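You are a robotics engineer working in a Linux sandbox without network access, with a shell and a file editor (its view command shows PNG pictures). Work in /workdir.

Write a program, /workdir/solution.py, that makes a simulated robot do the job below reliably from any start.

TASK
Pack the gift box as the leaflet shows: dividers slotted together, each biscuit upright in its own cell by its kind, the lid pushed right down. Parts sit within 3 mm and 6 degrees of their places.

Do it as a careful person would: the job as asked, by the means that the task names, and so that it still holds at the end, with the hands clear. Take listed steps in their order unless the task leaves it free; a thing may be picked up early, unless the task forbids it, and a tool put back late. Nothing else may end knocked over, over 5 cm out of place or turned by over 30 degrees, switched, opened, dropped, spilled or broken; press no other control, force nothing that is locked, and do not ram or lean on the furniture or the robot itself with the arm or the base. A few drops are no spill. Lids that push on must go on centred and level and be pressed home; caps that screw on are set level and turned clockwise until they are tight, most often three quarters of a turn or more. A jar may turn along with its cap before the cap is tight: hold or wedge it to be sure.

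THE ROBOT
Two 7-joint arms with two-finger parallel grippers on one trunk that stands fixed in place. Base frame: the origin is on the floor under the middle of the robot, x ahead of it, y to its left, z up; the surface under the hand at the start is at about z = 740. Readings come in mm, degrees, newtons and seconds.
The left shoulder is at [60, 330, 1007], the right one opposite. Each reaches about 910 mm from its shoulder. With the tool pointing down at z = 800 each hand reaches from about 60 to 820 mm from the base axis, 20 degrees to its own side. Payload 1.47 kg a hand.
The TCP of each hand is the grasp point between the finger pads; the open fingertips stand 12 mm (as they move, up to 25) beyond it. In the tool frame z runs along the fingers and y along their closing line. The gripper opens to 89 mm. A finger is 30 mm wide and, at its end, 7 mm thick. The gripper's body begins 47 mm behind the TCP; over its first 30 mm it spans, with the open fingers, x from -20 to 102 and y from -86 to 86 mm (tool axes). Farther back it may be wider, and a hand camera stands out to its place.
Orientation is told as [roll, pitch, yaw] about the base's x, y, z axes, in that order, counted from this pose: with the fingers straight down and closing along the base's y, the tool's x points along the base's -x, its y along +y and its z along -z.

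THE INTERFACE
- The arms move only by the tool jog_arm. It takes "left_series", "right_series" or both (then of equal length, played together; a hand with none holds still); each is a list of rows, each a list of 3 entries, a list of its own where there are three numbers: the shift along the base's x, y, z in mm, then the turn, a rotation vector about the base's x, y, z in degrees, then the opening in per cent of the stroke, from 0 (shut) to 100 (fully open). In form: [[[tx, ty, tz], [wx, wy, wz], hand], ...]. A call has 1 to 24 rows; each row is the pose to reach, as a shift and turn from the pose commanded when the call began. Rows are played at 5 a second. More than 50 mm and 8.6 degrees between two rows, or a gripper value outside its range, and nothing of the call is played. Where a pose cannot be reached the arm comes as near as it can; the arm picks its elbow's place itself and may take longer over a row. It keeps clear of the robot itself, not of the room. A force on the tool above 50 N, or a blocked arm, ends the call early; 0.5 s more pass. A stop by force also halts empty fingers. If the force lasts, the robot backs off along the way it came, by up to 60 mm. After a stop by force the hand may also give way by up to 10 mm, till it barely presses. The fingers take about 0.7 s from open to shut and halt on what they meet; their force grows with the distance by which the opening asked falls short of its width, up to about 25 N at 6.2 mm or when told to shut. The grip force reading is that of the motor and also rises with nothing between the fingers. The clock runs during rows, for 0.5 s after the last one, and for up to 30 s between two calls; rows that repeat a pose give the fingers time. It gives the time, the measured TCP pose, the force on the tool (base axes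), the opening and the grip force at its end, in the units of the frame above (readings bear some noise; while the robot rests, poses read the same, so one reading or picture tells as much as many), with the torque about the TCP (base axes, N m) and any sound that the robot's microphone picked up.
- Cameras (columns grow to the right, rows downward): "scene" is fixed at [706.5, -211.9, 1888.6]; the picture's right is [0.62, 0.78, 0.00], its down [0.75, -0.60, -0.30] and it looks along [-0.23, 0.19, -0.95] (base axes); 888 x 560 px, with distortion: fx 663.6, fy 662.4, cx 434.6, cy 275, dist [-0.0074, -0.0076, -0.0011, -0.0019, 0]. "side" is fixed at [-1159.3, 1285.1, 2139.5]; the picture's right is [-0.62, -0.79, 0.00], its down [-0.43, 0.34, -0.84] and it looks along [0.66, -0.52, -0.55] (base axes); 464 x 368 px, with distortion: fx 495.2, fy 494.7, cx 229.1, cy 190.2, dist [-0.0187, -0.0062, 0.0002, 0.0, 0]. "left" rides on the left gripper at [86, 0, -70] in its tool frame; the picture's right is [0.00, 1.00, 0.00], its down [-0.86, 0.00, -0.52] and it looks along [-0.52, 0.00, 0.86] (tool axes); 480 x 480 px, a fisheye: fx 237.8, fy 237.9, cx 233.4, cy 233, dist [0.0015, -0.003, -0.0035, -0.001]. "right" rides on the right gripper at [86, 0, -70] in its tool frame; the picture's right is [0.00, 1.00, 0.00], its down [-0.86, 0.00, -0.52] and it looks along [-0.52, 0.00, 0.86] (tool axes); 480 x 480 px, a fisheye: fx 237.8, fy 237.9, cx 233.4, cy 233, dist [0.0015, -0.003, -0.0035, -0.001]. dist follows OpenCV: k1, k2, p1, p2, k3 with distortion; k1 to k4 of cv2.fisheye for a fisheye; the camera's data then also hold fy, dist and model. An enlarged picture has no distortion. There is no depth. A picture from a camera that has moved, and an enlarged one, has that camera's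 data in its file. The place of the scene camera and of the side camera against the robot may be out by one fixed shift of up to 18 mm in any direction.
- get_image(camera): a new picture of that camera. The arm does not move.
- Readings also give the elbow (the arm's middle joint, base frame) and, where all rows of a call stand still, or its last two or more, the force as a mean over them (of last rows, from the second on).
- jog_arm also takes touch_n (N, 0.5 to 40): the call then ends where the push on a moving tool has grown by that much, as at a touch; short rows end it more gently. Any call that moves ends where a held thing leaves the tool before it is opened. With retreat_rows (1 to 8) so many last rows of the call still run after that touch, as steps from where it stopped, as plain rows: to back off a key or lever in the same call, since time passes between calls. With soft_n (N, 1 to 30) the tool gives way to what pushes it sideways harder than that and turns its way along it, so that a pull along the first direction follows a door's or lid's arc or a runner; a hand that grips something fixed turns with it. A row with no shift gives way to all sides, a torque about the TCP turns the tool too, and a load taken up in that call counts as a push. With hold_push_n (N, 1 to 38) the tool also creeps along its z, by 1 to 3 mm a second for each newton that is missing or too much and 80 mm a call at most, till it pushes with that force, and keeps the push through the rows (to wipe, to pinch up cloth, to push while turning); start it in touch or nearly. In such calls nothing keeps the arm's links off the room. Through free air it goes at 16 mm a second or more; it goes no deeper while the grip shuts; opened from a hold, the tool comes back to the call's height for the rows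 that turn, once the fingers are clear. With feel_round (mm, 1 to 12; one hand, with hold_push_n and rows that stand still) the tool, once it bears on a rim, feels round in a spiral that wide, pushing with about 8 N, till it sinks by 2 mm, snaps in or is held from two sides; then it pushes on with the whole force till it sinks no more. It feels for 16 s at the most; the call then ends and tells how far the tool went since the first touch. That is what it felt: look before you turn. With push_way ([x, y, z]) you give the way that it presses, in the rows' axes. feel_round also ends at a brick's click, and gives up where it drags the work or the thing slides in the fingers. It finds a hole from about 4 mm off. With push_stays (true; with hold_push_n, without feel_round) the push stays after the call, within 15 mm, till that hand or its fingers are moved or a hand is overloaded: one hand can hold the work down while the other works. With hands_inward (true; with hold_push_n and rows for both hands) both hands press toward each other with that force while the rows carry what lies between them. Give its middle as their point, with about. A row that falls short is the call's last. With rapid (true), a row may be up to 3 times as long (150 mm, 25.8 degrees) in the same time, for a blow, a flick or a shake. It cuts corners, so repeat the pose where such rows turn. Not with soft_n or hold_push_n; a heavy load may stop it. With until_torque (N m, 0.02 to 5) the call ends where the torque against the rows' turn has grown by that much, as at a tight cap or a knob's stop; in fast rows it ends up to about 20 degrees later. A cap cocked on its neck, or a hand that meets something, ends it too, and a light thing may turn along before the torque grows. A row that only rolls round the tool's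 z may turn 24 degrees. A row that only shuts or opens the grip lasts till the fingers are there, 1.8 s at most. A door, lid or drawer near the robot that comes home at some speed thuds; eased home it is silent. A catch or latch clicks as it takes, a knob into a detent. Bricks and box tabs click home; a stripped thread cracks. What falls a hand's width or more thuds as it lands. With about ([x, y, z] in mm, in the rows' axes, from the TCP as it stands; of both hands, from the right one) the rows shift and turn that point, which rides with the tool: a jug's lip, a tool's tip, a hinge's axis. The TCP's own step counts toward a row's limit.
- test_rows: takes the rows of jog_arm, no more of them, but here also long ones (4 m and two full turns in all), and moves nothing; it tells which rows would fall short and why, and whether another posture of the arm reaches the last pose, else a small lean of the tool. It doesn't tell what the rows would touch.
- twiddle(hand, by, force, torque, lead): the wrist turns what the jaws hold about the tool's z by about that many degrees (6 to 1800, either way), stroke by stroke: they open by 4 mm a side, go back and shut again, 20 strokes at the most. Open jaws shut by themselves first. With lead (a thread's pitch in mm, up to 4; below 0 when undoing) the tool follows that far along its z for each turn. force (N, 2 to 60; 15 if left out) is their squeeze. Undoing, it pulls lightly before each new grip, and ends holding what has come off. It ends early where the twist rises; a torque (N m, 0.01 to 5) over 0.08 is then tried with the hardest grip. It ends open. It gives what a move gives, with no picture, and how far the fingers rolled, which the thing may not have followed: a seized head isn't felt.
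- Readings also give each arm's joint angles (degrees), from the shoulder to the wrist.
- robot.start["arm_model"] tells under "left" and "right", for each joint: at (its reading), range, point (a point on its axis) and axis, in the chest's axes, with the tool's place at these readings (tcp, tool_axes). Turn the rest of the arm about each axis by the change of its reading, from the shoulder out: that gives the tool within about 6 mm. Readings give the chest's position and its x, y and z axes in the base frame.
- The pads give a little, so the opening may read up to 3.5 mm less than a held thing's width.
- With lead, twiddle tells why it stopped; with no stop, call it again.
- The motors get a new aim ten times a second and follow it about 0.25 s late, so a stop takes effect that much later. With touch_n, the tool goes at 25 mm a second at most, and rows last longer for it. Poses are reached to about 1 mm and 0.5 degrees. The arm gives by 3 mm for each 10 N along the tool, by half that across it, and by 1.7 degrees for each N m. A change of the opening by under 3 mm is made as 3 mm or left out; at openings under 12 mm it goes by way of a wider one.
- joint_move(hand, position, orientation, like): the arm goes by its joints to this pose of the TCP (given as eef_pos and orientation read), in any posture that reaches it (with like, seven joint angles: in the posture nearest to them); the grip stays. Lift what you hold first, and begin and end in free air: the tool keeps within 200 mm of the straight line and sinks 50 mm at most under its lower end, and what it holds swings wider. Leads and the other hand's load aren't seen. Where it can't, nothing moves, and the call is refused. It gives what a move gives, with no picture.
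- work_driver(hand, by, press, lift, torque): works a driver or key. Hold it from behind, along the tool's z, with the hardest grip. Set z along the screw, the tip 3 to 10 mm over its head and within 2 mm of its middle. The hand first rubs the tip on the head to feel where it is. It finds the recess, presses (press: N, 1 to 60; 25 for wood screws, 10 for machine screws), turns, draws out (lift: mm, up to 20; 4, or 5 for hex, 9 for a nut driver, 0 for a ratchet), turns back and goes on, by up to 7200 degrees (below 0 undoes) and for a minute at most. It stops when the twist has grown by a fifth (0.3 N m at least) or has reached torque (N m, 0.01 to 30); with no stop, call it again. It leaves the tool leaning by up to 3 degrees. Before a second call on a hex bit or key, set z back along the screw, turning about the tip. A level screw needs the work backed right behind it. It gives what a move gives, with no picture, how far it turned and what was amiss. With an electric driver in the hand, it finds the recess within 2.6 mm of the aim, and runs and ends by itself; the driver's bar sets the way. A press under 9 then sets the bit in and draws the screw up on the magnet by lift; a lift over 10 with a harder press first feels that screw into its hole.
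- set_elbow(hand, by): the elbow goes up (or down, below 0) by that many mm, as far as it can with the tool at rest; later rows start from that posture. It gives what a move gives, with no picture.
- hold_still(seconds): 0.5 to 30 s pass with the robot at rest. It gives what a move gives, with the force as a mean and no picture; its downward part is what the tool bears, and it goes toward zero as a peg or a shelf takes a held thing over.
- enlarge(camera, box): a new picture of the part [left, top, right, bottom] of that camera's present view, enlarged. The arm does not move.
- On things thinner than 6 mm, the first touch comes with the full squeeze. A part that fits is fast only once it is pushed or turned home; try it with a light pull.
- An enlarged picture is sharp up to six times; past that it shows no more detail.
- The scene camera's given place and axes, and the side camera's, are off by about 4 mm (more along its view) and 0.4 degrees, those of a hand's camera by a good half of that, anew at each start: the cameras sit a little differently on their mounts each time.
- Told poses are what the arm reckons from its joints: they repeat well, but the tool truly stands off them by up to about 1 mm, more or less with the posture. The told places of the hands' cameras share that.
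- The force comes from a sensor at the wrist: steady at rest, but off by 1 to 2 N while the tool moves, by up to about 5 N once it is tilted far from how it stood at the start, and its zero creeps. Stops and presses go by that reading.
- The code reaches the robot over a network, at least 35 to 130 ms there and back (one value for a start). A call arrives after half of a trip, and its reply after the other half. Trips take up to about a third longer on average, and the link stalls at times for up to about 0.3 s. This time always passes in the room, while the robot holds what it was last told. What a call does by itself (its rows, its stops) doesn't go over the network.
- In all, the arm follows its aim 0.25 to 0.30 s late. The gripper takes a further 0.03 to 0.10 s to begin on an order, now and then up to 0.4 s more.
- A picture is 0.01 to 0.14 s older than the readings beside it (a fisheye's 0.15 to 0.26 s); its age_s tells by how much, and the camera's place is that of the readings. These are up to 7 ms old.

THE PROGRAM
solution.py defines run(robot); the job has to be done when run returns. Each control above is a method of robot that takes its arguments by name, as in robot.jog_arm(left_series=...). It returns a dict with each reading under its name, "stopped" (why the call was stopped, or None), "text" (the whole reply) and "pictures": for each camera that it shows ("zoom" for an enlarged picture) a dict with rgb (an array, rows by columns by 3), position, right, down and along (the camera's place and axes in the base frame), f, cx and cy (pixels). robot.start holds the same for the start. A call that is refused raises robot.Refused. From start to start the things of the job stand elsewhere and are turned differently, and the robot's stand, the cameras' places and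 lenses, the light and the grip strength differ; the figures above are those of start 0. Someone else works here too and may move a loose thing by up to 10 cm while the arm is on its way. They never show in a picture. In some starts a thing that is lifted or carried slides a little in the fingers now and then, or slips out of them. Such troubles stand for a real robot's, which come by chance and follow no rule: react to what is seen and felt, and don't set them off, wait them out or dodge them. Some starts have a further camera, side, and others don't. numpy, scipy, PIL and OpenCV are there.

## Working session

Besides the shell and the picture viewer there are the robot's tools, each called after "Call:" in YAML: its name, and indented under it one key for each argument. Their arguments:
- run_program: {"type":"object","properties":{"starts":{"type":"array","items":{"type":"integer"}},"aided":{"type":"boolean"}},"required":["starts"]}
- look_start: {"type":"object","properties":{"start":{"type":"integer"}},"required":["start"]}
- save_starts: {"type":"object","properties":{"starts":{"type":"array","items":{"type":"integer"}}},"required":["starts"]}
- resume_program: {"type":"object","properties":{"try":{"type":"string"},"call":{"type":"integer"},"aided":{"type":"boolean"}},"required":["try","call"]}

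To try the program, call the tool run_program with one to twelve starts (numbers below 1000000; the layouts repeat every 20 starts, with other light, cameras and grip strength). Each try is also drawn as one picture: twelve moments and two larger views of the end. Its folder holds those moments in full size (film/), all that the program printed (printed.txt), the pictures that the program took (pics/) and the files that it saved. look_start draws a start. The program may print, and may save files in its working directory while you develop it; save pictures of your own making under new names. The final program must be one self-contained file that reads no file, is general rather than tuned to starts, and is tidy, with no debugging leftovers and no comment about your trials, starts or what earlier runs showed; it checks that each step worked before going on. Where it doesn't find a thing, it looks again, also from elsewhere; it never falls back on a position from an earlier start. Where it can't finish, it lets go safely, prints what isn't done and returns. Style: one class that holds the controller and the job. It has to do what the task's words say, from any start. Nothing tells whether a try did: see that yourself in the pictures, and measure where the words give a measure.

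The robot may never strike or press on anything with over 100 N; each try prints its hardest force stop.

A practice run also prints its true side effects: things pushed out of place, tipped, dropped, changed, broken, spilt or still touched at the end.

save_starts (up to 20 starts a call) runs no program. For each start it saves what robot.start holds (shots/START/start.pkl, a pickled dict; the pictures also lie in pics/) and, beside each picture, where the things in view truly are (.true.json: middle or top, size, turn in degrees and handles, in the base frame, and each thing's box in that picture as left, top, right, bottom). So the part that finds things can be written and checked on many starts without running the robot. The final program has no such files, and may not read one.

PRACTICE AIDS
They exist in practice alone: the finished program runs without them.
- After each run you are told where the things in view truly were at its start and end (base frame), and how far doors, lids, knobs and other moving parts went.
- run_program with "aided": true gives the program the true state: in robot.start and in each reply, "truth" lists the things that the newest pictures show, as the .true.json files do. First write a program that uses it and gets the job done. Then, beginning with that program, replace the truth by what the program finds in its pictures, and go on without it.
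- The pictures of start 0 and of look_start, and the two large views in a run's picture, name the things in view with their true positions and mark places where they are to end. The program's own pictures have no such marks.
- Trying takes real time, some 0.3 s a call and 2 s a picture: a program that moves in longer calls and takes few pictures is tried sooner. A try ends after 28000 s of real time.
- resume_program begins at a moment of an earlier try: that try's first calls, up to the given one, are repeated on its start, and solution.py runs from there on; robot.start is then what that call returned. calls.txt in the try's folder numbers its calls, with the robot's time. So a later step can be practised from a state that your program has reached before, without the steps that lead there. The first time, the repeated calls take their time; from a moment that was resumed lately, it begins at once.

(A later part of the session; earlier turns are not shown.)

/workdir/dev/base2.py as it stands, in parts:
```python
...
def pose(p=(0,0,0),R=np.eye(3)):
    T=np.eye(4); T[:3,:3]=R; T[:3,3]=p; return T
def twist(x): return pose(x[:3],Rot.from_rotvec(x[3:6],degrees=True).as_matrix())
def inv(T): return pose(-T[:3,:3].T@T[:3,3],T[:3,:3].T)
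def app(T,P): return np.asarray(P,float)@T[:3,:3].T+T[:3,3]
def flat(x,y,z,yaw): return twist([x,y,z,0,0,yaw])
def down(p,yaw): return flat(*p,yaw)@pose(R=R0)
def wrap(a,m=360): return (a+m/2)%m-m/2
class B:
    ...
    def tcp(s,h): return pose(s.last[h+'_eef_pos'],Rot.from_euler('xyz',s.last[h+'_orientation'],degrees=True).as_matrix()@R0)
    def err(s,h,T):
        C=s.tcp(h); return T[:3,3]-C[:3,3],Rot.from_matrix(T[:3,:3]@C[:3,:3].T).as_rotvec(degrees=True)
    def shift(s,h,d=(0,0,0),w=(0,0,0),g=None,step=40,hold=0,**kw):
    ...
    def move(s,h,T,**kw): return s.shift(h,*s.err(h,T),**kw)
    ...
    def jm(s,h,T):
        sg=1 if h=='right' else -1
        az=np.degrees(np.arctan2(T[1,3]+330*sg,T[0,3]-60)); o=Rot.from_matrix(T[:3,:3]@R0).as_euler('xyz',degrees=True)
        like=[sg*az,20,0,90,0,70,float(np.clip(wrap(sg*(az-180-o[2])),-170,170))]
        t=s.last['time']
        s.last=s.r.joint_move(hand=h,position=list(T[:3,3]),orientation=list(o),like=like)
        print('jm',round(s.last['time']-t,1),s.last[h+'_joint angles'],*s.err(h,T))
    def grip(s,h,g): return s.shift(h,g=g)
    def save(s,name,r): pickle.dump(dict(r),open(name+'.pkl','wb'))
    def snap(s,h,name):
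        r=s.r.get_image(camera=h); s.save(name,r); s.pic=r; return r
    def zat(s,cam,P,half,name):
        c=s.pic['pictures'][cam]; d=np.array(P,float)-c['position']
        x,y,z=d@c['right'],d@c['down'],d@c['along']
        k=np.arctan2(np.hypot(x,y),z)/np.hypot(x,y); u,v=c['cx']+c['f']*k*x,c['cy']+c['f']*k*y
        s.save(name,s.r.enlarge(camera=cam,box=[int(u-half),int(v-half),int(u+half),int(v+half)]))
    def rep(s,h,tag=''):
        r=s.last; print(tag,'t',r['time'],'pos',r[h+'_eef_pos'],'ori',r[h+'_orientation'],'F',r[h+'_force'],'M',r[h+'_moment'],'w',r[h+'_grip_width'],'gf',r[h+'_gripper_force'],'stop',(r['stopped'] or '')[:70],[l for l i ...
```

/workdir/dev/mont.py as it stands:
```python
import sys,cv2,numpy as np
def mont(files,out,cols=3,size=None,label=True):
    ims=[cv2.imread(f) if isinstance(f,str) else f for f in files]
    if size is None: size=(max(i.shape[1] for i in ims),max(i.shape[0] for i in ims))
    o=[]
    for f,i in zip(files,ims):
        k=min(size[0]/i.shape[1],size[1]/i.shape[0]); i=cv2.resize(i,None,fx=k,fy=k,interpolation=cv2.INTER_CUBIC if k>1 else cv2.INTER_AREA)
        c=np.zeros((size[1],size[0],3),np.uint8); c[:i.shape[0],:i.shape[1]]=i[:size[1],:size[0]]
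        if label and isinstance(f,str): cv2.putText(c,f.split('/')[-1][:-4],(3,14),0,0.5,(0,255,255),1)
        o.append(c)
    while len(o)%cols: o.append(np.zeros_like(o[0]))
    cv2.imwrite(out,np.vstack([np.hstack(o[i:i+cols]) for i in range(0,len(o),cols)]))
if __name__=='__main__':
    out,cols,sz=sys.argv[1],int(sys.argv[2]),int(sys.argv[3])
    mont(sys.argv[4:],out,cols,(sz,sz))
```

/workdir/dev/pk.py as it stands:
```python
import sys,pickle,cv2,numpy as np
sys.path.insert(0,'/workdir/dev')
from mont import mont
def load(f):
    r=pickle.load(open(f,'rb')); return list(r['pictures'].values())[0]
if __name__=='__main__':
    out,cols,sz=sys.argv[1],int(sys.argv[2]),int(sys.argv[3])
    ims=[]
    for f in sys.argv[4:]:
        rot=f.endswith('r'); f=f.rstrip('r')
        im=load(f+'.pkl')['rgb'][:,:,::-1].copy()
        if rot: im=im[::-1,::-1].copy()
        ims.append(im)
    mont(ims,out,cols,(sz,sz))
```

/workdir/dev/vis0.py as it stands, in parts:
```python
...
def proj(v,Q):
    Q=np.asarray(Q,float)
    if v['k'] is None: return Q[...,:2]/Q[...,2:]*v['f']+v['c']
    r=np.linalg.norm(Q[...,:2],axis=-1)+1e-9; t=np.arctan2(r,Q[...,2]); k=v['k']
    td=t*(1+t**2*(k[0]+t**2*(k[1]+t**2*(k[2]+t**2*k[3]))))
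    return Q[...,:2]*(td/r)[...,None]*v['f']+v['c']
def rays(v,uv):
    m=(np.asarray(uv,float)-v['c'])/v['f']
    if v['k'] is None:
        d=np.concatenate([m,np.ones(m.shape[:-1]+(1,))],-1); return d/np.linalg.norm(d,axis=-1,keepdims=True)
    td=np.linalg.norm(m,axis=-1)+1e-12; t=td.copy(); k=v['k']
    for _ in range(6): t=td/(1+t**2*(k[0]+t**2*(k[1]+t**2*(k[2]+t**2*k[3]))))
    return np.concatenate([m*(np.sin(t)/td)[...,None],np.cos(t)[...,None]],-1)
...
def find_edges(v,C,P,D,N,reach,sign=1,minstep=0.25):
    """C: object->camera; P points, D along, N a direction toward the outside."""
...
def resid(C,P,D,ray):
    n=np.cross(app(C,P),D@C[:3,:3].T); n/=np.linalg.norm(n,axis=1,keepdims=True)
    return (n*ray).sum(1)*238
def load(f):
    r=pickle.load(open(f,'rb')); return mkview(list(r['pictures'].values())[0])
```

View /workdir/v/m.png

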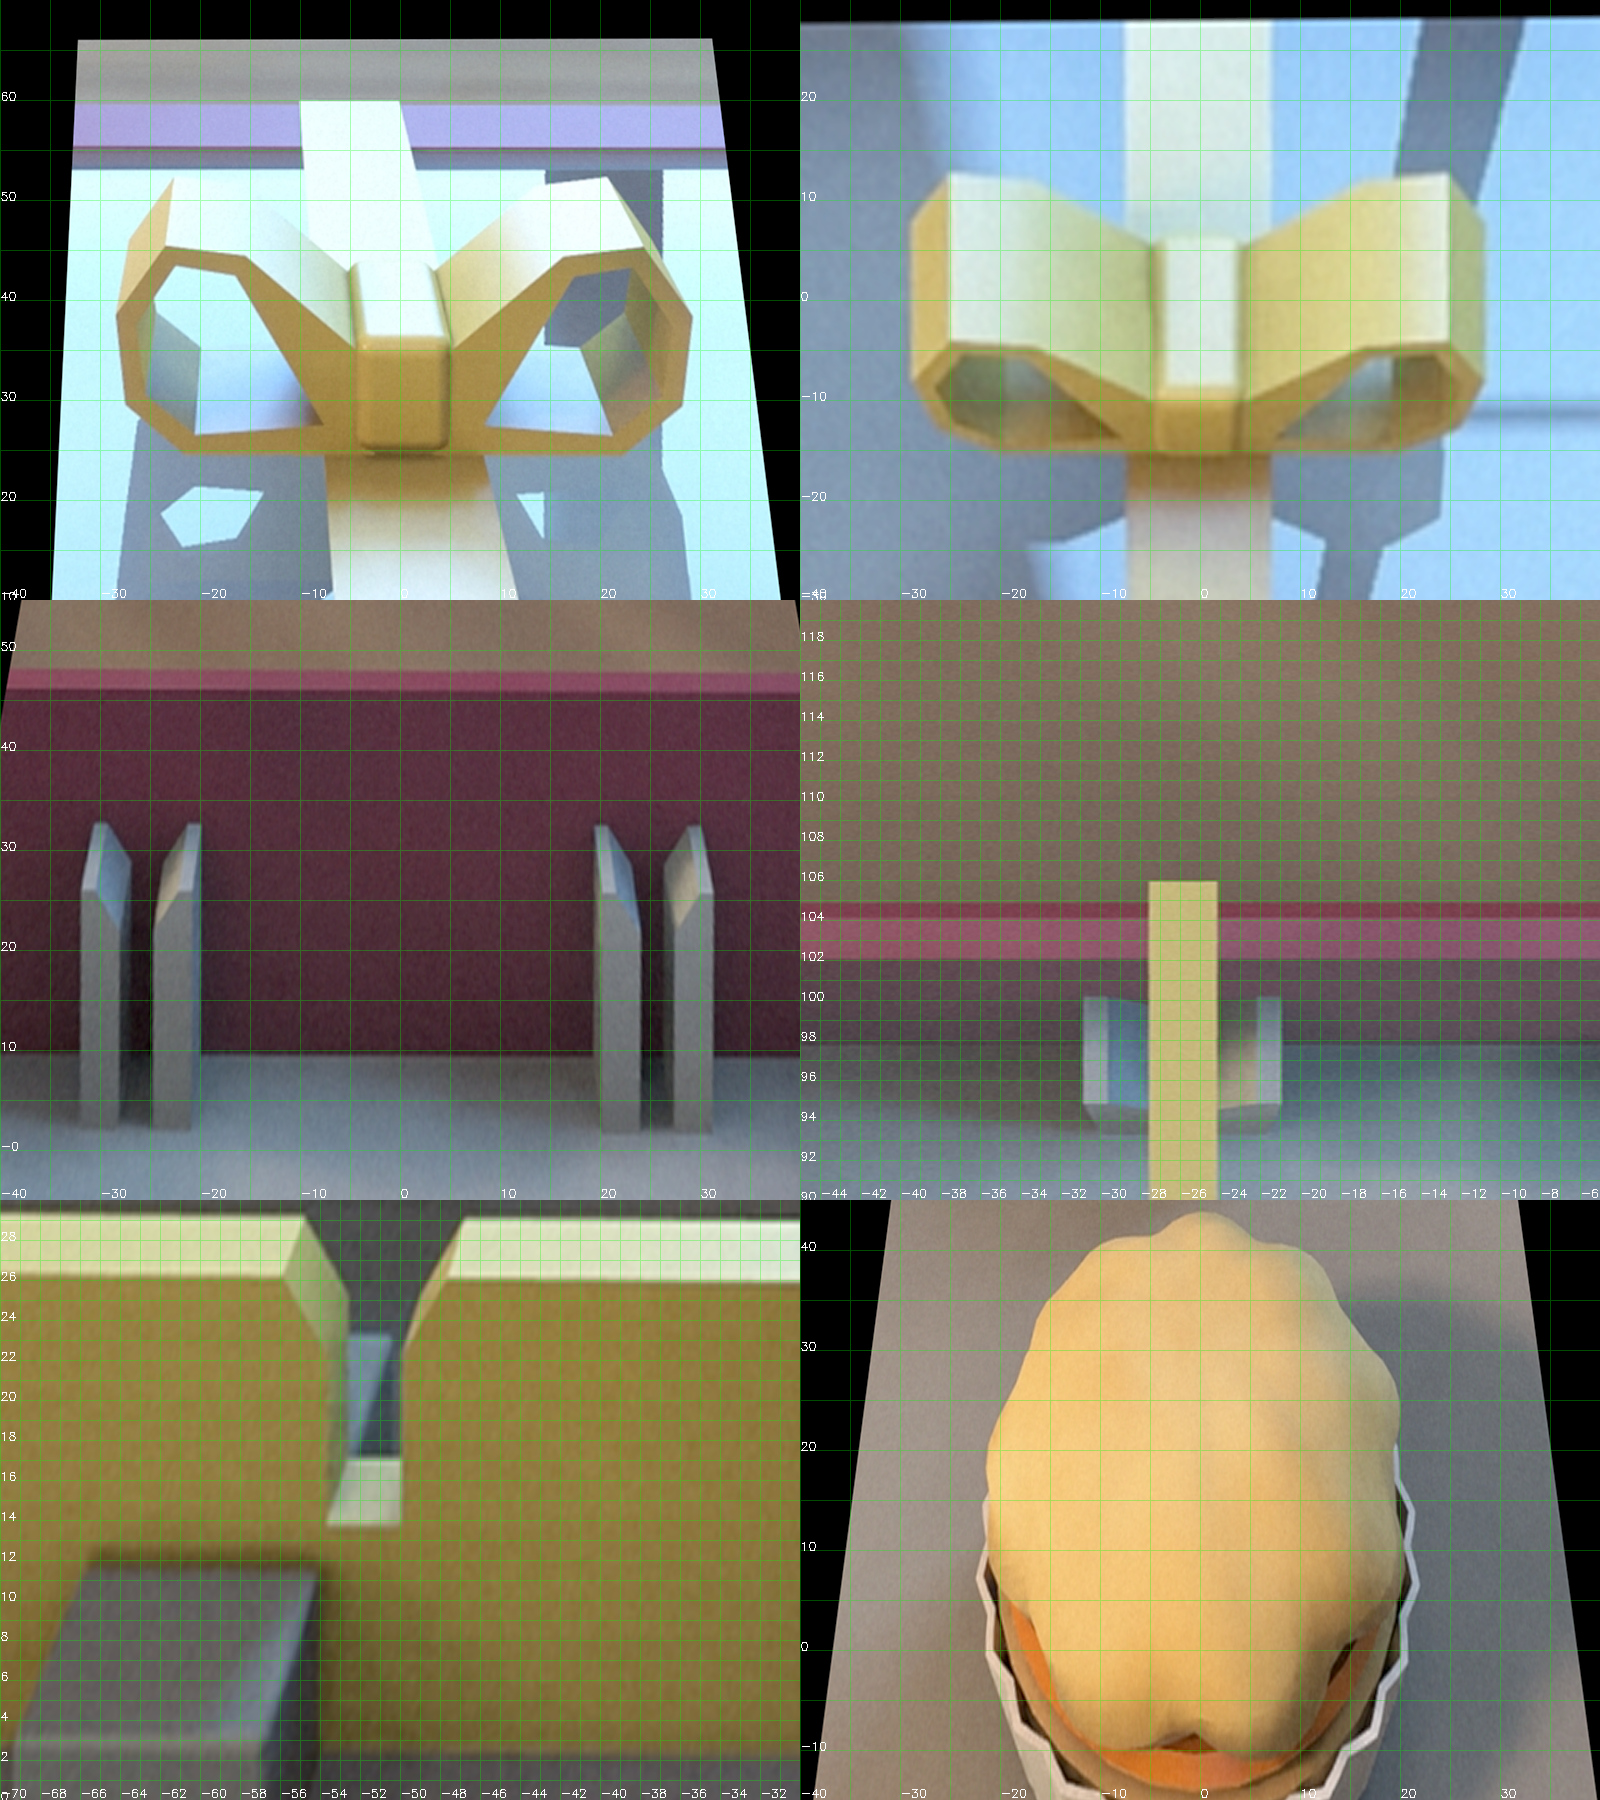

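```bash
cd /workdir; cat dev/base2.py > solution.py; cat >> solution.py <<'E'
def look(p,at,yaw):
    "tool pose whose camera stands at p and looks at `at`, camera-side toward yaw"
    a=np.array(at,float)-p; a/=np.linalg.norm(a)
    r=np.array([-np.sin(np.radians(yaw)),np.cos(np.radians(yaw)),0]); r-=a*(r@a); r/=np.linalg.norm(r)
    C=pose(p,np.column_stack([r,np.cross(a,r),a]))
    M=pose([86,0,-70],np.column_stack([[0,1,0],[-.8561,0,-.5168],[-.5168,0,.8561]]))
    return C@inv(M)
def run(robot):
    b=B(robot)
    BOX=flat(531.1,58.8,740,41.15)
    for h,yaws in(('right',(0,-90,-180,90)),('left',(0,90,180,-90))):
        o='left' if h=='right' else 'right'
        b.jm(o,down([380,400,1000],60) if o=='left' else down([380,-400,1000],-60))
        k=0
        for dx,dy,z,ys in((0,0,900,yaws),(0,0,840,yaws[:2]+yaws[3:]),(-60,50,880,yaws[:1]),(-30,-60,960,yaws[:1])):
            for y in ys:
                b.jm(h,down([521+dx,58+dy,z],y)); b.shift(h); b.snap(h,f'{h}{k}'); k+=1
    b.jm('left',down([380,400,1000],60))
    h='right'
    b.jm(h,down([380,-60,900],-10))
    # box corner from outside, along the long wall
    c=app(BOX,[-106,-80.5,42]); p=app(BOX,[-106-130,-80.5,42+75])
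    T=look(p,c,41.15); print(T); b.move(h,T,hold=2); b.rep(h,'corner'); b.snap(h,'c0'); b.zat(h,c,40,'c1')
    b.shift(h,[0,0,80])
    # lid
    b.jm(h,down([540.3,-252.6,880],-90.4)); b.grip(h,35)
    T=down([540.3,-252.6,774+2+25],-90.4)
    b.move(h,T@twist([0,0,-30,0,0,0]),hold=1); b.snap(h,'lid0'); b.move(h,T); b.grip(h,0); b.rep(h,'bow'); b.snap(h,'lid1')
    b.shift(h,[0,0,30],step=10); b.shift(h,[0,0,200]); b.last=robot.hold_still(seconds=1); b.rep(h,'lifted')
    T=twist([450,-120,1080,0,0,0])@twist([0,0,0,80,0,0])@down([0,0,0],-90)
    b.move(h,T,hold=2); b.rep(h,'show')
    T=look(np.array([450,130,1080.]),[450,-100,1075],-90); print(T)
    b.jm('left',down([450,200,1050],-90)); b.move('left',T,hold=2); b.rep('left','look')
    b.snap('left','u0')
    L=b.tcp(h)
    b.zat('left',app(L,[108,0,51]),40,'u1'); b.zat('left',app(L,[108,83,51]),40,'u2'); b.zat('left',app(L,[-108,-83,51]),40,'u3'); b.zat('left',app(L,[0,83,51]),40,'u4')
    b.save('L',b.last)
E
```

```text
(no output)
```

Call:
run_program:
  starts: [0]
  aided: true

```text
start 0: the program ran to its end; ended at 120 s after 80 calls; force stops 0; side effects: gift lid is still touched; picture: runs/007_start0/film.png
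truly, at the start (base frame, mm): gift box middle [531.0, 58.0, 761.0], turned 41.0 degrees; long divider middle [297.0, -251.0, 762.0], turned -90.0 degrees; long divider middle [328.0, -252.0, 762.0], turned -90.0 degrees; short divider middle [359.0, -252.0, 762.0], turned -90.0 degrees; short divider middle [390.0, -252.0, 762.0], turned -90.0 degrees; short divider middle [421.0, -252.0, 762.0], turned -90.0 degrees; chocolate sandwich biscuit middle [336.0, 472.0, 766.0], turned -41.0 degrees; vanilla sandwich biscuit middle [351.0, 364.0, 766.0], turned 112.0 degrees; pistachio sandwich biscuit middle [349.0, 279.0, 766.0], turned 135.0 degrees; chocolate sandwich biscuit middle [429.0, 447.0, 766.0], turned 158.0 degrees; vanilla sandwich biscuit middle [427.0, 362.0, 766.0], turned -179.0 degrees; pistachio sandwich biscuit middle [424.0, 245.0, 766.0], turned 53.0 degrees; pistachio sandwich biscuit middle [515.0, 246.0, 766.0], turned 170.0 degrees; vanilla sandwich biscuit middle [503.0, 360.0, 766.0], turned -110.0 degrees; chocolate sandwich biscuit middle [505.0, 445.0, 766.0], turned -87.0 degrees; pistachio sandwich biscuit middle [593.0, 270.0, 766.0], turned -37.0 degrees
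truly, at the end (base frame, mm): gift box middle [531.0, 58.0, 761.0], turned 41.0 degrees; long divider middle [297.0, -251.0, 762.0], turned -90.0 degrees; long divider middle [328.0, -252.0, 762.0], turned -90.0 degrees; short divider middle [359.0, -252.0, 762.0], turned -90.0 degrees; short divider middle [390.0, -252.0, 762.0], turned -90.0 degrees; short divider middle [421.0, -252.0, 762.0], turned -90.0 degrees; chocolate sandwich biscuit middle [336.0, 472.0, 766.0], turned -41.0 degrees; vanilla sandwich biscuit middle [351.0, 364.0, 766.0], turned 112.0 degrees; pistachio sandwich biscuit middle [349.0, 279.0, 766.0], turned 135.0 degrees; chocolate sandwich biscuit middle [429.0, 447.0, 766.0], turned 158.0 degrees; vanilla sandwich biscuit middle [427.0, 362.0, 766.0], turned -179.0 degrees; pistachio sandwich biscuit middle [424.0, 245.0, 766.0], turned 53.0 degrees; pistachio sandwich biscuit middle [515.0, 246.0, 766.0], turned 170.0 degrees; vanilla sandwich biscuit middle [503.0, 360.0, 766.0], turned -110.0 degrees; chocolate sandwich biscuit middle [505.0, 445.0, 766.0], turned -87.0 degrees; pistachio sandwich biscuit middle [593.0, 270.0, 766.0], turned -37.0 degrees
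2, 15.6, 92.3, -10.8, 55.2, -133.2] [-0.3 -0.3 -0.2] [0.2 0.  0. ]
jm 2.6 [29.1, 33.7, 13.5, 92.6, -9.0, 54.9, -44.3] [0.6 0.  0.1] [ 0.  -0.2  0. ]
jm 4.5 [29.2, 33.6, 13.4, 92.9, -9.0, 54.5, 135.6] [0.4 0.  0.2] [-0.1 -0.  -0.1]
jm 6.1 [37.9, 28.9, 11.8, 93.1, -6.5, 58.7, -128.5] [ 0.4 -0.9  0. ] [-0.1 -0.  -0.2]
jm 2.0 [32.1, 14.2, 5.8, 100.4, -1.5, 65.5, -141.6] [ 0.1 -0.6  0.2] [-0.1  0.   0. ]
jm 2.0 [-10.9, -29.2, -1.3, 138.7, -0.7, 70.5, -131.6] [ 0.6  0.6 -0.1] [0.  0.  0.2]
jm 2.4 [22.7, 16.1, 8.3, 108.0, -2.5, 56.1, -148.0] [-0.2 -1.9 -1. ] [0.2 0.  0. ]
jm 2.7 [24.4, 16.2, 6.8, 108.0, -2.4, 55.8, -57.7] [-0.3  0.5  0.2] [-0.   0.2 -0.1]
jm 2.7 [33.1, 16.2, -2.8, 107.7, 1.0, 56.3, 29.9] [ 0.2  0.3 -0.4] [ 0.  -0.1 -0. ]
jm 2.6 [41.9, 16.4, -12.5, 108.0, 4.5, 55.8, 117.3] [0.  0.2 0.8] [ 0.2 -0.   0.1]
jm 6.0 [11.4, 22.5, 20.8, 111.1, -10.6, 48.3, -142.0] [-0.1  0.1 -0.2] [-0.1 -0.  -0.1]
jm 2.5 [46.1, 22.2, -16.9, 111.1, 8.8, 48.1, -65.6] [-0.3  0.6  0. ] [ 0.1 -0.2  0. ]
jm 4.3 [50.2, 22.5, -21.3, 111.3, 10.9, 48.1, 113.0] [ 0.1  0.  -0.3] [0.1 0.  0. ]
jm 6.0 [-2.2, 4.9, 31.6, 127.3, -3.5, 48.5, -148.4] [ 0.1 -0.4  0. ] [0.  0.1 0. ]
jm 1.7 [32.7, 14.6, 5.4, 99.8, -1.3, 65.6, -141.3] [-0.6  0.6  0. ] [ 0.1 -0.1 -0.1]
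jm 1.9 [-10.5, -29.5, -1.7, 138.9, -0.7, 70.4, -131.8] [ 0.4 -0.2 -0.5] [ 0.15  0.26 -0.  ]
jm 2.6 [37.2, -4.8, 2.8, 134.0, 0.4, 50.8, -130.3] [-0.1  1.1  0.2] [-0.02 -0.1  -0.1 ]
[[ -0.66  -0.66   0.36 488.53]
 [ -0.58   0.75   0.32 -85.31]
 [ -0.48  -0.    -0.88 837.28]
 [  0.     0.     0.     1.  ]]
corner t 95.3 pos [488.1, -84.5, 837.8] ori [0.4, -29.0, 40.8] F [0.0, 0.0, 0.3] M [-0.02, 0.01, 0.01] w 88.8 gf 0.1 stop  []
jm 2.8 [6.3, 9.2, 3.0, 120.9, -0.8, 50.0, -79.6] [ 0.4 -0.6  0.1] [ 0.1 -0.   0.2]
bow t 104.0 pos [540.9, -252.5, 800.7] ori [0.0, 0.3, -90.2] F [-0.4, 0.2, 0.2] M [0.08, 0.04, 0.0] w 18.0 gf 24.9 stop  []
lifted t 108.7 pos [540.5, -252.6, 1031.0] ori [0.0, 0.3, -90.2] F [0.1, 0.1, -0.9] M [-0.03, 0.0, 0.0] w 18.0 gf 24.9 stop  []
show t 111.8 pos [450.7, -119.9, 1079.8] ori [-0.6, 80.1, -90.8] F [0.3, 0.3, -0.5] M [-0.04, -0.01, 0.06] w 18.0 gf 24.5 stop  []
[[  -0.      1.     -0.    450.  ]
 [   0.54    0.     -0.84   24.84]
 [  -0.84   -0.     -0.54 1115.17]
 [   0.      0.      0.      1.  ]]
jm 5.4 [15.9, -13.3, 2.2, 117.2, 0.6, 76.1, 107.7] [ 0.3 -0.2  0. ] [-0.  -0.1  0.2]
look t 119.8 pos [449.9, 24.4, 1115.2] ori [-0.2, -57.6, -89.7] F [0.2, -0.2, 0.7] M [0.09, 0.0, -0.03] w 88.8 gf 0.0 stop  []
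```

```bash
cd /workdir/runs/007_start0; python3 /workdir/dev/pk.py /workdir/v/m.png 3 520 c0r c1r lid0 lid1 u0r u1r u2r u3r u4r
```

```text
(no output)
```

View /workdir/v/m.png

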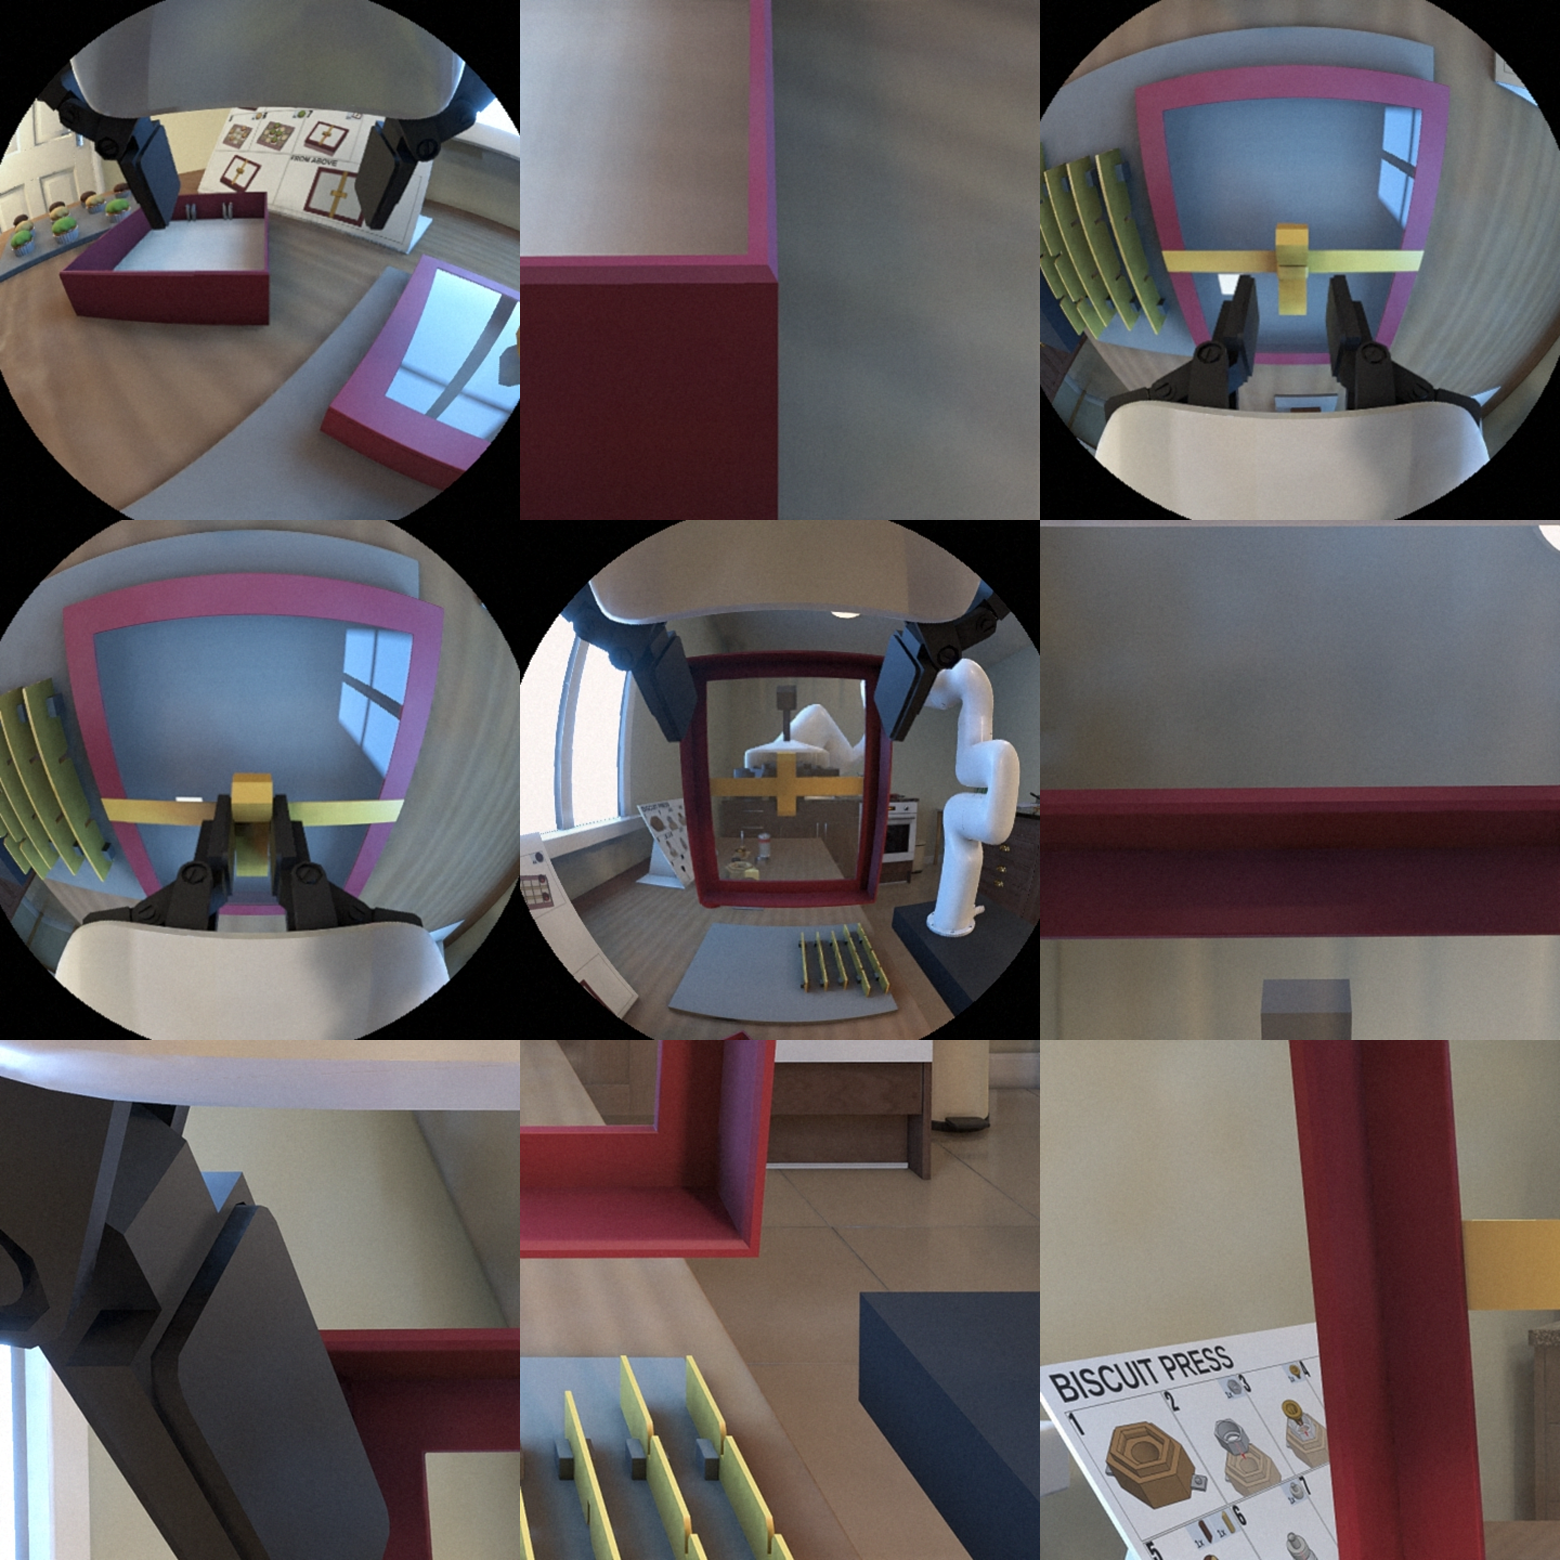

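```bash
cd /workdir; cat > dev/ba_box.py <<'E'
import sys; sys.path.insert(0,'dev')
from vis0 import *
np.set_printoptions(suppress=True,linewidth=200,precision=2)
def model(g,eye):
    hx,hy,w,H,fl=g
    P=[];D=[];N=[];K=[]
    for ax in(0,1):
        for sg in(1,-1):
            h=(hx,hy)[ax]; l=(106,80.5)[1-ax]
            t=np.arange(-l+10,l-9,2.5)
            if ax==0: t=t[np.abs(np.abs(t)-25.5)>11]
            e=sg*eye[ax]; h0=(106,80.5)[ax]
            for kind in(0,1):
                if kind==0:
                    nn=1
                    if e>h0: o,z=h,0
                    elif (h0-e)/(eye[2]-42)<1/1.7: o,z=h,H-1.7
                    else: o,z=h-1,H
                else: o,z,nn=h-w,(fl if e<h0-3 else H),-1
                p=np.zeros((len(t),3)); p[:,ax]=sg*o; p[:,1-ax]=t; p[:,2]=z
                d=np.zeros_like(p); d[:,1-ax]=1; n=np.zeros_like(p); n[:,ax]=sg*nn
                P.append(p);D.append(d);N.append(n);K.append(np.full(len(t),kind))
    return [np.concatenate(a) for a in(P,D,N,K)]
def fit(V,free,x0,wi=1):
  x=x0.copy()
  for reach in(6,3,2):
    obs=[]
    for v in V:
        C=inv(v['told']@twist(x[:6]))@flat(x[6],x[7],740,x[8]); eye=inv(C)[:3,3]
        P,D,N,K=model(x[9:14],eye); uv,ok,n=find_edges(v,C,P,D,N,reach)
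        obs.append((eye,ok,rays(v,uv),uv,n,K))
    def f(y):
        z=x.copy(); z[free]=y; out=[]
        for v,(eye,ok,ray,uv,n,K) in zip(V,obs):
            C=inv(v['told']@twist(z[:6]))@flat(z[6],z[7],740,z[8]); P,D,N,K=model(z[9:14],eye)
            out.append(resid(C,P[ok],D[ok],ray[ok])*np.where(K[ok],wi,1))
        return np.concatenate(out+[z[:3]/2,z[3:6]/0.1])
    r=least_squares(f,x[free],loss='soft_l1',f_scale=0.3); x[free]=r.x
  print(x,'mad',np.median(np.abs(r.fun)),len(r.fun))
  return x,obs
x0=np.array([0,0,0,0,0,0,531,58,41,106,80.5,3,42,4.])
if __name__=='__main__':
 for h in('right','left'):
  V=[load(f'runs/007_start0/{h}{i}.pkl') for i in range(9)]
  fit(V,list(range(12)),x0); fit(V,list(range(9))+[11,13],x0); fit(V,list(range(9)),x0,0.0); fit(V[:4],list(range(9)),x0); fit(V[:6],list(range(9)),x0)
  x,obs=fit(V,list(range(9)),x0)
  for v,(eye,ok,ray,uv,n,K) in zip(V,obs):
    def f(y):
        C=inv(v['told']@twist(x[:6]))@flat(y[0],y[1],740+y[3],y[2]); P,D,N,K=model(x[9:14],eye)
        return resid(C,P[ok],D[ok],ray[ok])
    r=least_squares(f,[*x[6:9],0],loss='soft_l1',f_scale=0.3); y=r.x
    C=inv(v['told']@twist(x[:6]))@flat(y[0],y[1],740+y[3],y[2]); P,D,N,K=model(x[9:14],eye)
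    r=((uv-proj(v,app(C,P)))*n).sum(1); out=[]
    for ax in(0,1):
        for sg in(1,-1):
            for k in(0,1):
                m=ok&(K==k)&(np.abs(N[:,ax])>0)&(np.sign(P[:,ax])==sg)
                out.append('%5.2f z%2d'%(np.median(r[m]),P[m][0,2]) if m.sum() else '    -    ')
    print(' '.join(out),y)
E
python3 dev/ba_box.py
```

```text
[  0.83   1.33  -1.53  -0.1   -0.05  -0.09 530.84  58.81  41.17 105.89  80.4    2.67  42.     4.  ] mad 0.2198879791155406 3855
[  0.86   1.3   -1.71  -0.1   -0.07  -0.07 530.85  58.8   41.15 106.    80.5    2.62  42.     3.74] mad 0.21726545556013233 3855
[  0.72   1.44  -1.75  -0.08  -0.05  -0.05 530.88  58.71  41.14 106.    80.5    3.    42.     4.  ] mad 0.0 3799
[  0.93   1.55  -1.33  -0.06  -0.09  -0.02 530.81  58.69  41.09 106.    80.5    3.    42.     4.  ] mad 0.2095307237271825 1785
[  0.7    1.22  -1.55  -0.14  -0.04  -0.02 530.83  58.72  41.11 106.    80.5    3.    42.     4.  ] mad 0.22403751079875395 2603
[  0.82   1.28  -1.53  -0.11  -0.07  -0.02 530.85  58.77  41.1  106.    80.5    3.    42.     4.  ] mad 0.22025456709340308 3848
-0.15 z42 -0.27 z 4 -0.12 z40 -0.16 z 4 -0.27 z40 -1.07 z 4 -0.08 z42 -0.07 z 4 [531.03  59.1   41.09   0.12]
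-0.13 z40 -0.29 z 4 -0.08 z42 -0.18 z 4 -0.30 z40 -0.43 z 4 -0.03 z42 -0.03 z 4 [530.73  58.84  41.09   0.12]
-0.17 z40 -0.17 z 4 -0.15 z42 -0.16 z 4 -0.09 z42 -0.12 z 4  0.01 z40 -0.05 z 4 [530.64  58.58  41.12   0.19]
 0.06 z42 -0.18 z 4 -0.02 z40 -0.27 z 4 -0.16 z42 -0.05 z 4 -0.16 z40 -0.11 z 4 [530.94  58.35  41.07   0.22]
 0.08 z42 -0.35 z 4 -0.04 z40 -0.41 z 4 -0.09 z40 -0.09 z 4 -0.25 z42 -0.04 z 4 [530.92  58.89  41.14  -0.1 ]
-0.03 z40 -0.19 z 4 -0.05 z42 -0.36 z 4 -0.28 z40 -1.28 z 4 -0.05 z42  0.01 z 4 [530.76  58.62  41.06  -0.28]
 0.15 z42 -0.21 z 4 -0.08 z40 -0.38 z 4 -0.24 z42 -0.11 z 4 -0.05 z40 -0.05 z 4 [530.89  58.9   41.11  -0.03]
-0.10 z42 -0.32 z 4  0.07 z40 -0.02 z 4 -0.07 z 0 -0.06 z42 -0.17 z42 -0.07 z 4 [530.85  58.72  41.07   0.1 ]
-0.27 z42 -0.24 z 4 -0.55 z 0  0.04 z42  0.06 z40 -0.03 z 4  0.01 z40 -0.07 z 4 [530.64  58.75  41.14   0.8 ]
[  0.47  -1.01   0.2    0.09  -0.13   0.25 529.51  58.98  41.01 106.26  80.63   2.76  42.     4.  ] mad 0.21553031459610275 3862
[  0.38  -1.     0.55   0.11  -0.11   0.21 529.48  58.99  41.06 106.    80.5    2.65  42.     3.78] mad 0.22749877282628178 3862
[  0.23  -1.04   0.54   0.09  -0.1    0.26 529.52  58.88  41.02 106.    80.5    3.    42.     4.  ] mad 0.0 3845
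[ -0.45  -0.64   0.89   0.19   0.15   0.02 529.46  59.02  41.34 106.    80.5    3.    42.     4.  ] mad 0.204121274576626 1758
[ -0.22  -1.03   0.76   0.1    0.08   0.04 529.46  58.96  41.3  106.    80.5    3.    42.     4.  ] mad 0.21136873782814297 2598
[  0.36  -0.94   0.73   0.12  -0.11   0.27 529.47  58.96  41.   106.    80.5    3.    42.     4.  ] mad 0.2332623240686843 3854
-0.05 z42 -0.15 z 4 -0.11 z40 -0.26 z 4 -0.21 z40 -1.11 z 4 -0.11 z42 -0.12 z 4 [529.65  59.1   41.04   0.43]
 0.04 z42 -0.21 z 4 -0.01 z40 -0.32 z 4 -0.25 z42 -0.03 z 4 -0.09 z40 -0.05 z 4 [529.55  58.85  40.97   0.39]
-0.16 z40 -0.11 z 4 -0.16 z42 -0.06 z 4 -0.04 z42 -0.14 z 4  0.07 z40 -0.01 z 4 [529.41  58.86  40.99   0.04]
-0.03 z40 -0.35 z 4  0.02 z42 -0.17 z 4 -0.39 z40 -0.32 z 4 -0.07 z42  0.03 z 4 [529.16  59.05  41.03  -0.11]
-0.01 z42 -0.43 z 4 -0.11 z40 -0.62 z 4 -0.04 z40 -0.06 z 4 -0.16 z42 -0.00 z 4 [529.73  58.99  41.01  -0.2 ]
 0.14 z42 -0.12 z 4 -0.02 z40 -0.28 z 4 -0.14 z42 -0.05 z 4 -0.07 z40 -0.04 z 4 [529.25  58.77  41.02   0.09]
 0.02 z40 -0.27 z 4 -0.03 z42 -0.43 z 4 -0.54 z40 -1.18 z 4 -0.11 z42  0.04 z 4 [529.48  58.86  41.03  -0.13]
 0.08 z42 -0.31 z 4  0.10 z40     -     -0.03 z 0  0.01 z42 -0.20 z42  0.05 z 4 [529.48  59.07  40.96  -0.4 ]
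-0.02 z42  0.09 z 4 -0.22 z 0  0.01 z42  0.08 z40  0.07 z 4 -0.02 z40 -0.07 z 4 [529.55  59.15  41.02   0.74]
```

```bash
cd /workdir; cat dev/base2.py > solution.py; cat >> solution.py <<'E'
def run(robot):
    b=B(robot); h='left'
    b.g['right']=16/.888
    b.jm('right',down([380,-400,1000],-60))
    BOX=flat(529.5,59,740,41.1); TB=flat(531.1,58.8,740,41.15)
    bis={'c':[(336,472),(429,447),(505,445)],'v':[(351,364),(427,362),(503,360)],'p':[(349,279),(424,245),(515,246),(593,270)]}
    cells={'c':[(76.5,51,0),(-76.5,51,0),(-76.5,-51,90)],'v':[(76.5,0,0),(25.5,51,90),(-25.5,-51,90)],'p':[(-25.5,51,90),(25.5,-51,90),(-25.5,0,0),(25.5,0,0)]}
    n=0
    for k in 'cvp':
        for (x,y),(u,v,a) in zip(bis[k],cells[k]):
            b.jm(h,down([x-1.2,y,860],70)); b.grip(h,56)
            b.move(h,down([x-1.2,y,793],70),step=20); b.grip(h,0); b.rep(h,'grip')
            zg=b.tcp(h)[2,3]
            if n in(0,3,6): b.snap(h,f'g{n}')
            b.shift(h,[0,0,70],step=20)
            p=app(BOX,[u,v,0]); yaw=41.1+a
            if a: yaw=131.1
            b.jm(h,down([p[0],p[1],860],yaw))
            T=down([p[0],p[1],825],yaw); b.move(h,T,hold=1)
            if n in(0,3,6,9): b.snap(h,f'h{n}')
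            z=(783 if k=='c' else 769)+24
            b.move(h,down([p[0],p[1],z],yaw),step=5,touch_n=3); b.rep(h,'low')
            b.grip(h,46); b.rep(h,'open')
            b.shift(h,[0,0,60],step=20)
            r=b.snap(h,f'p{n}'); n+=1
    for t in r['truth']:
        if 'bisc' in t['name']: print(t['name'][:4],app(inv(TB),t['centre']),t['tilt'])
        else: print(t['name'],t['centre'],t['yaw'])
    b.jm('left',down([380,400,1000],60))
    h='right'
    b.jm(h,down([540.3,-252.6,880],-90.4)); b.grip(h,35)
    T=down([540.3,-252.6,774+2+25],-90.4)
    b.move(h,T@twist([0,0,-30,0,0,0]),hold=1); b.move(h,T); b.grip(h,0); b.rep(h,'bow')
    b.shift(h,[0,0,30],step=10); b.shift(h,[0,0,70])
    b.jm(h,down([530.85,58.8,900],41.1-180)); b.shift(h); b.snap(h,'lid0')
    b.move(h,down([530.85,58.8,845],41.1-180),hold=1); b.snap(h,'lid1')
    for i in range(14):
        b.shift(h,[0,0,-2.5],touch_n=25,hold=1); b.rep(h,'lid')
        if b.last['stopped']: break
    b.snap(h,'lid2')
    b.grip(h,40); b.shift(h,[0,0,100]); b.snap(h,'lid3')
E
```

```text
(no output)
```

Call:
resume_program:
  try: "005_start0"
  call: 119
  aided: true

```text
start 0: the program crashed; ended at 148 s after 8 calls; force stops 0; side effects: gift chocolate is still touched; picture: runs/008_start0/film.png
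truly, at the start (base frame, mm): gift box middle [531.0, 58.0, 761.0], turned 41.0 degrees; long divider middle [297.0, -251.0, 762.0], turned -90.0 degrees; long divider middle [328.0, -252.0, 762.0], turned -90.0 degrees; short divider middle [359.0, -252.0, 762.0], turned -90.0 degrees; short divider middle [390.0, -252.0, 762.0], turned -90.0 degrees; short divider middle [421.0, -252.0, 762.0], turned -90.0 degrees; chocolate sandwich biscuit middle [336.0, 472.0, 766.0], turned -41.0 degrees; vanilla sandwich biscuit middle [351.0, 364.0, 766.0], turned 112.0 degrees; pistachio sandwich biscuit middle [349.0, 279.0, 766.0], turned 135.0 degrees; chocolate sandwich biscuit middle [429.0, 447.0, 766.0], turned 158.0 degrees; vanilla sandwich biscuit middle [427.0, 362.0, 766.0], turned -179.0 degrees; pistachio sandwich biscuit middle [424.0, 245.0, 766.0], turned 53.0 degrees; pistachio sandwich biscuit middle [515.0, 246.0, 766.0], turned 170.0 degrees; vanilla sandwich biscuit middle [503.0, 360.0, 766.0], turned -110.0 degrees; chocolate sandwich biscuit middle [505.0, 445.0, 766.0], turned -87.0 degrees; pistachio sandwich biscuit middle [593.0, 270.0, 766.0], turned -37.0 degrees
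truly, at the end (base frame, mm): gift box middle [531.0, 58.0, 761.0], turned 41.0 degrees; long divider middle [514.0, 78.0, 756.0], turned -139.0 degrees; long divider middle [548.0, 39.0, 756.0], turned -139.0 degrees; short divider middle [570.0, 93.0, 756.0], turned -49.0 degrees; short divider middle [532.0, 59.0, 756.0], turned -49.0 degrees; short divider middle [491.0, 24.0, 756.0], turned -49.0 degrees; chocolate sandwich biscuit middle [335.0, 473.0, 837.0], turned -41.0 degrees; vanilla sandwich biscuit middle [351.0, 364.0, 766.0], turned 112.0 degrees; pistachio sandwich biscuit middle [349.0, 279.0, 766.0], turned 135.0 degrees; chocolate sandwich biscuit middle [429.0, 447.0, 766.0], turned 158.0 degrees; vanilla sandwich biscuit middle [427.0, 362.0, 766.0], turned -179.0 degrees; pistachio sandwich biscuit middle [424.0, 245.0, 766.0], turned 53.0 degrees; pistachio sandwich biscuit middle [515.0, 246.0, 766.0], turned 170.0 degrees; vanilla sandwich biscuit middle [503.0, 360.0, 766.0], turned -110.0 degrees; chocolate sandwich biscuit middle [505.0, 445.0, 766.0], turned -87.0 degrees; pistachio sandwich biscuit middle [593.0, 270.0, 766.0], turned -37.0 degrees
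jm 1.9 [-10.6, -29.2, -1.6, 138.8, -0.5, 70.5, -131.9] [0.5 0.2 0.1] [-0.36  0.02  0.  ]
jm 1.8 [25.4, -35.6, -54.3, 155.9, -36.5, 52.8, -109.0] [ 0.3 -0.1  0.5] [-0.15  0.16 -0.1 ]
grip t 146.2 pos [335.5, 472.1, 792.9] ori [0.0, -0.1, 70.1] F [-0.2, -0.1, 0.5] M [0.0, -0.03, 0.0] w 37.2 gf 21.9 stop  []
Traceback (most recent call last):
  File "solution.py", line 71, in run
    b.jm(h,down([p[0],p[1],860],yaw))
    ~~~~^^^^^^^^^^^^^^^^^^^^^^^^^^^^^
  File "solution.py", line 41, in jm
    s.last=s.r.joint_move(hand=h,position=list(T[:3,3]),orientation=list(o),like=like)
           ~~~~~~~~~~~~~~^^^^^^^^^^^^^^^^^^^^^^^^^^^^^^^^^^^^^^^^^^^^^^^^^^^^^^^^^^^^^
Refused: it found no way there; nothing moved
```

```bash
cd /workdir; cat >> dev/base2.py <<'E'
def heading(T): return np.degrees(np.arctan2(-T[0,1],T[1,1]))
def look(p,at,yaw):
    p=np.array(p,float); a=np.array(at,float)-p; a/=np.linalg.norm(a)
    r=np.array([-np.sin(np.radians(yaw)),np.cos(np.radians(yaw)),0]); r-=a*(r@a); r/=np.linalg.norm(r)
    C=pose(p,np.column_stack([r,np.cross(a,r),a]))
    M=pose([86,0,-70],np.column_stack([[0,1,0],[-.8561,0,-.5168],[-.5168,0,.8561]]))
    return C@inv(M)
def go(s,h,T):
    sg=1 if h=='right' else -1; C=s.tcp(h)
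    az=lambda T: np.degrees(np.arctan2(T[1,3]+330*sg,T[0,3]-60))
    j7=wrap(sg*(az(T)-180-heading(T)))
    want=az(T)-az(C)-sg*(j7-s.last[h+'_joint angles'][6])
    turn=want+wrap(heading(T)-heading(C)-want)
    rest=Rot.from_matrix((flat(0,0,0,turn)@C)[:3,:3].T@T[:3,:3]).as_rotvec(degrees=True)
    d=T[:3,3]-C[:3,3]
    n=max(1,int(np.ceil(max(np.linalg.norm(d)/45,(abs(turn)+np.linalg.norm(rest))/8.3))))
    P=[pose(C[:3,3]+d*i/n,(flat(0,0,0,turn*i/n)@C@twist([0,0,0,*(rest*i/n)]))[:3,:3]) for i in range(n+1)]
    t=s.last['time']
    for k in range(0,n,24):
        rows=[[list(Q[:3,3]-P[k][:3,3]),list(Rot.from_matrix(Q[:3,:3]@P[k][:3,:3].T).as_rotvec(degrees=True)),min(100,s.g[h])] for Q in P[k+1:k+25]]
        s.last=s.r.jog_arm(**{h+'_series':rows})
        if s.last['stopped']: print('STOP',s.last['stopped'])
    print('go',h,round(s.last['time']-t,1),'turn',round(turn),'j7',round(j7),s.last[h+'_joint angles'],*s.err(h,T))
B.go=go
E
python3 - <<'E'
s=open('/workdir/solution.py').read(); s=s[s.index('def run(robot)'):]
s=s.replace('b.jm(','b.go(')
s=s.replace("    n=0\n","    n=0\n    b.go('right',look([430,-150,900],[500,60,800],70)); b.grip('right',88)\n")
s=s.replace("if n in(0,3,6,9): b.snap(h,f'h{n}')","if n in(0,3,6,9): b.snap(h,f'h{n}'); b.snap('right',f'r{n}'); b.zat('right',app(b.tcp(h),[0,0,25]),40,f'rz{n}'); b.save(f'T{n}',b.last)")
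open('/workdir/solution.py','w').write(open('/workdir/dev/base2.py').read()+s)
import json,glob
T=set()
for f in glob.glob('/workdir/shots/*/pics/*.true.json'):
    for t in json.load(open(f))['things']:
        if 'bisc' in t['name'] and (t['tilt'] or t['centre'][2]!=766): T.add((int(f.split('/')[3]),t['centre'][2],t['tilt'],*t['foot_top_z']))
print(sorted(T))
E
```

```text
[(2, 762.0, 29, 736.0, 788.0), (6, 756.0, 180, 740.0, 772.0), (9, 762.0, 27, 737.0, 787.0), (10, 761.0, 22, 737.0, 786.0), (12, 761.0, 23, 737.0, 786.0), (14, 762.0, 27, 737.0, 787.0), (15, 756.0, 180, 740.0, 772.0), (15, 761.0, 23, 736.0, 786.0), (17, 762.0, 27, 736.0, 788.0), (17, 762.0, 29, 736.0, 789.0), (19, 762.0, 24, 737.0, 786.0)]
```

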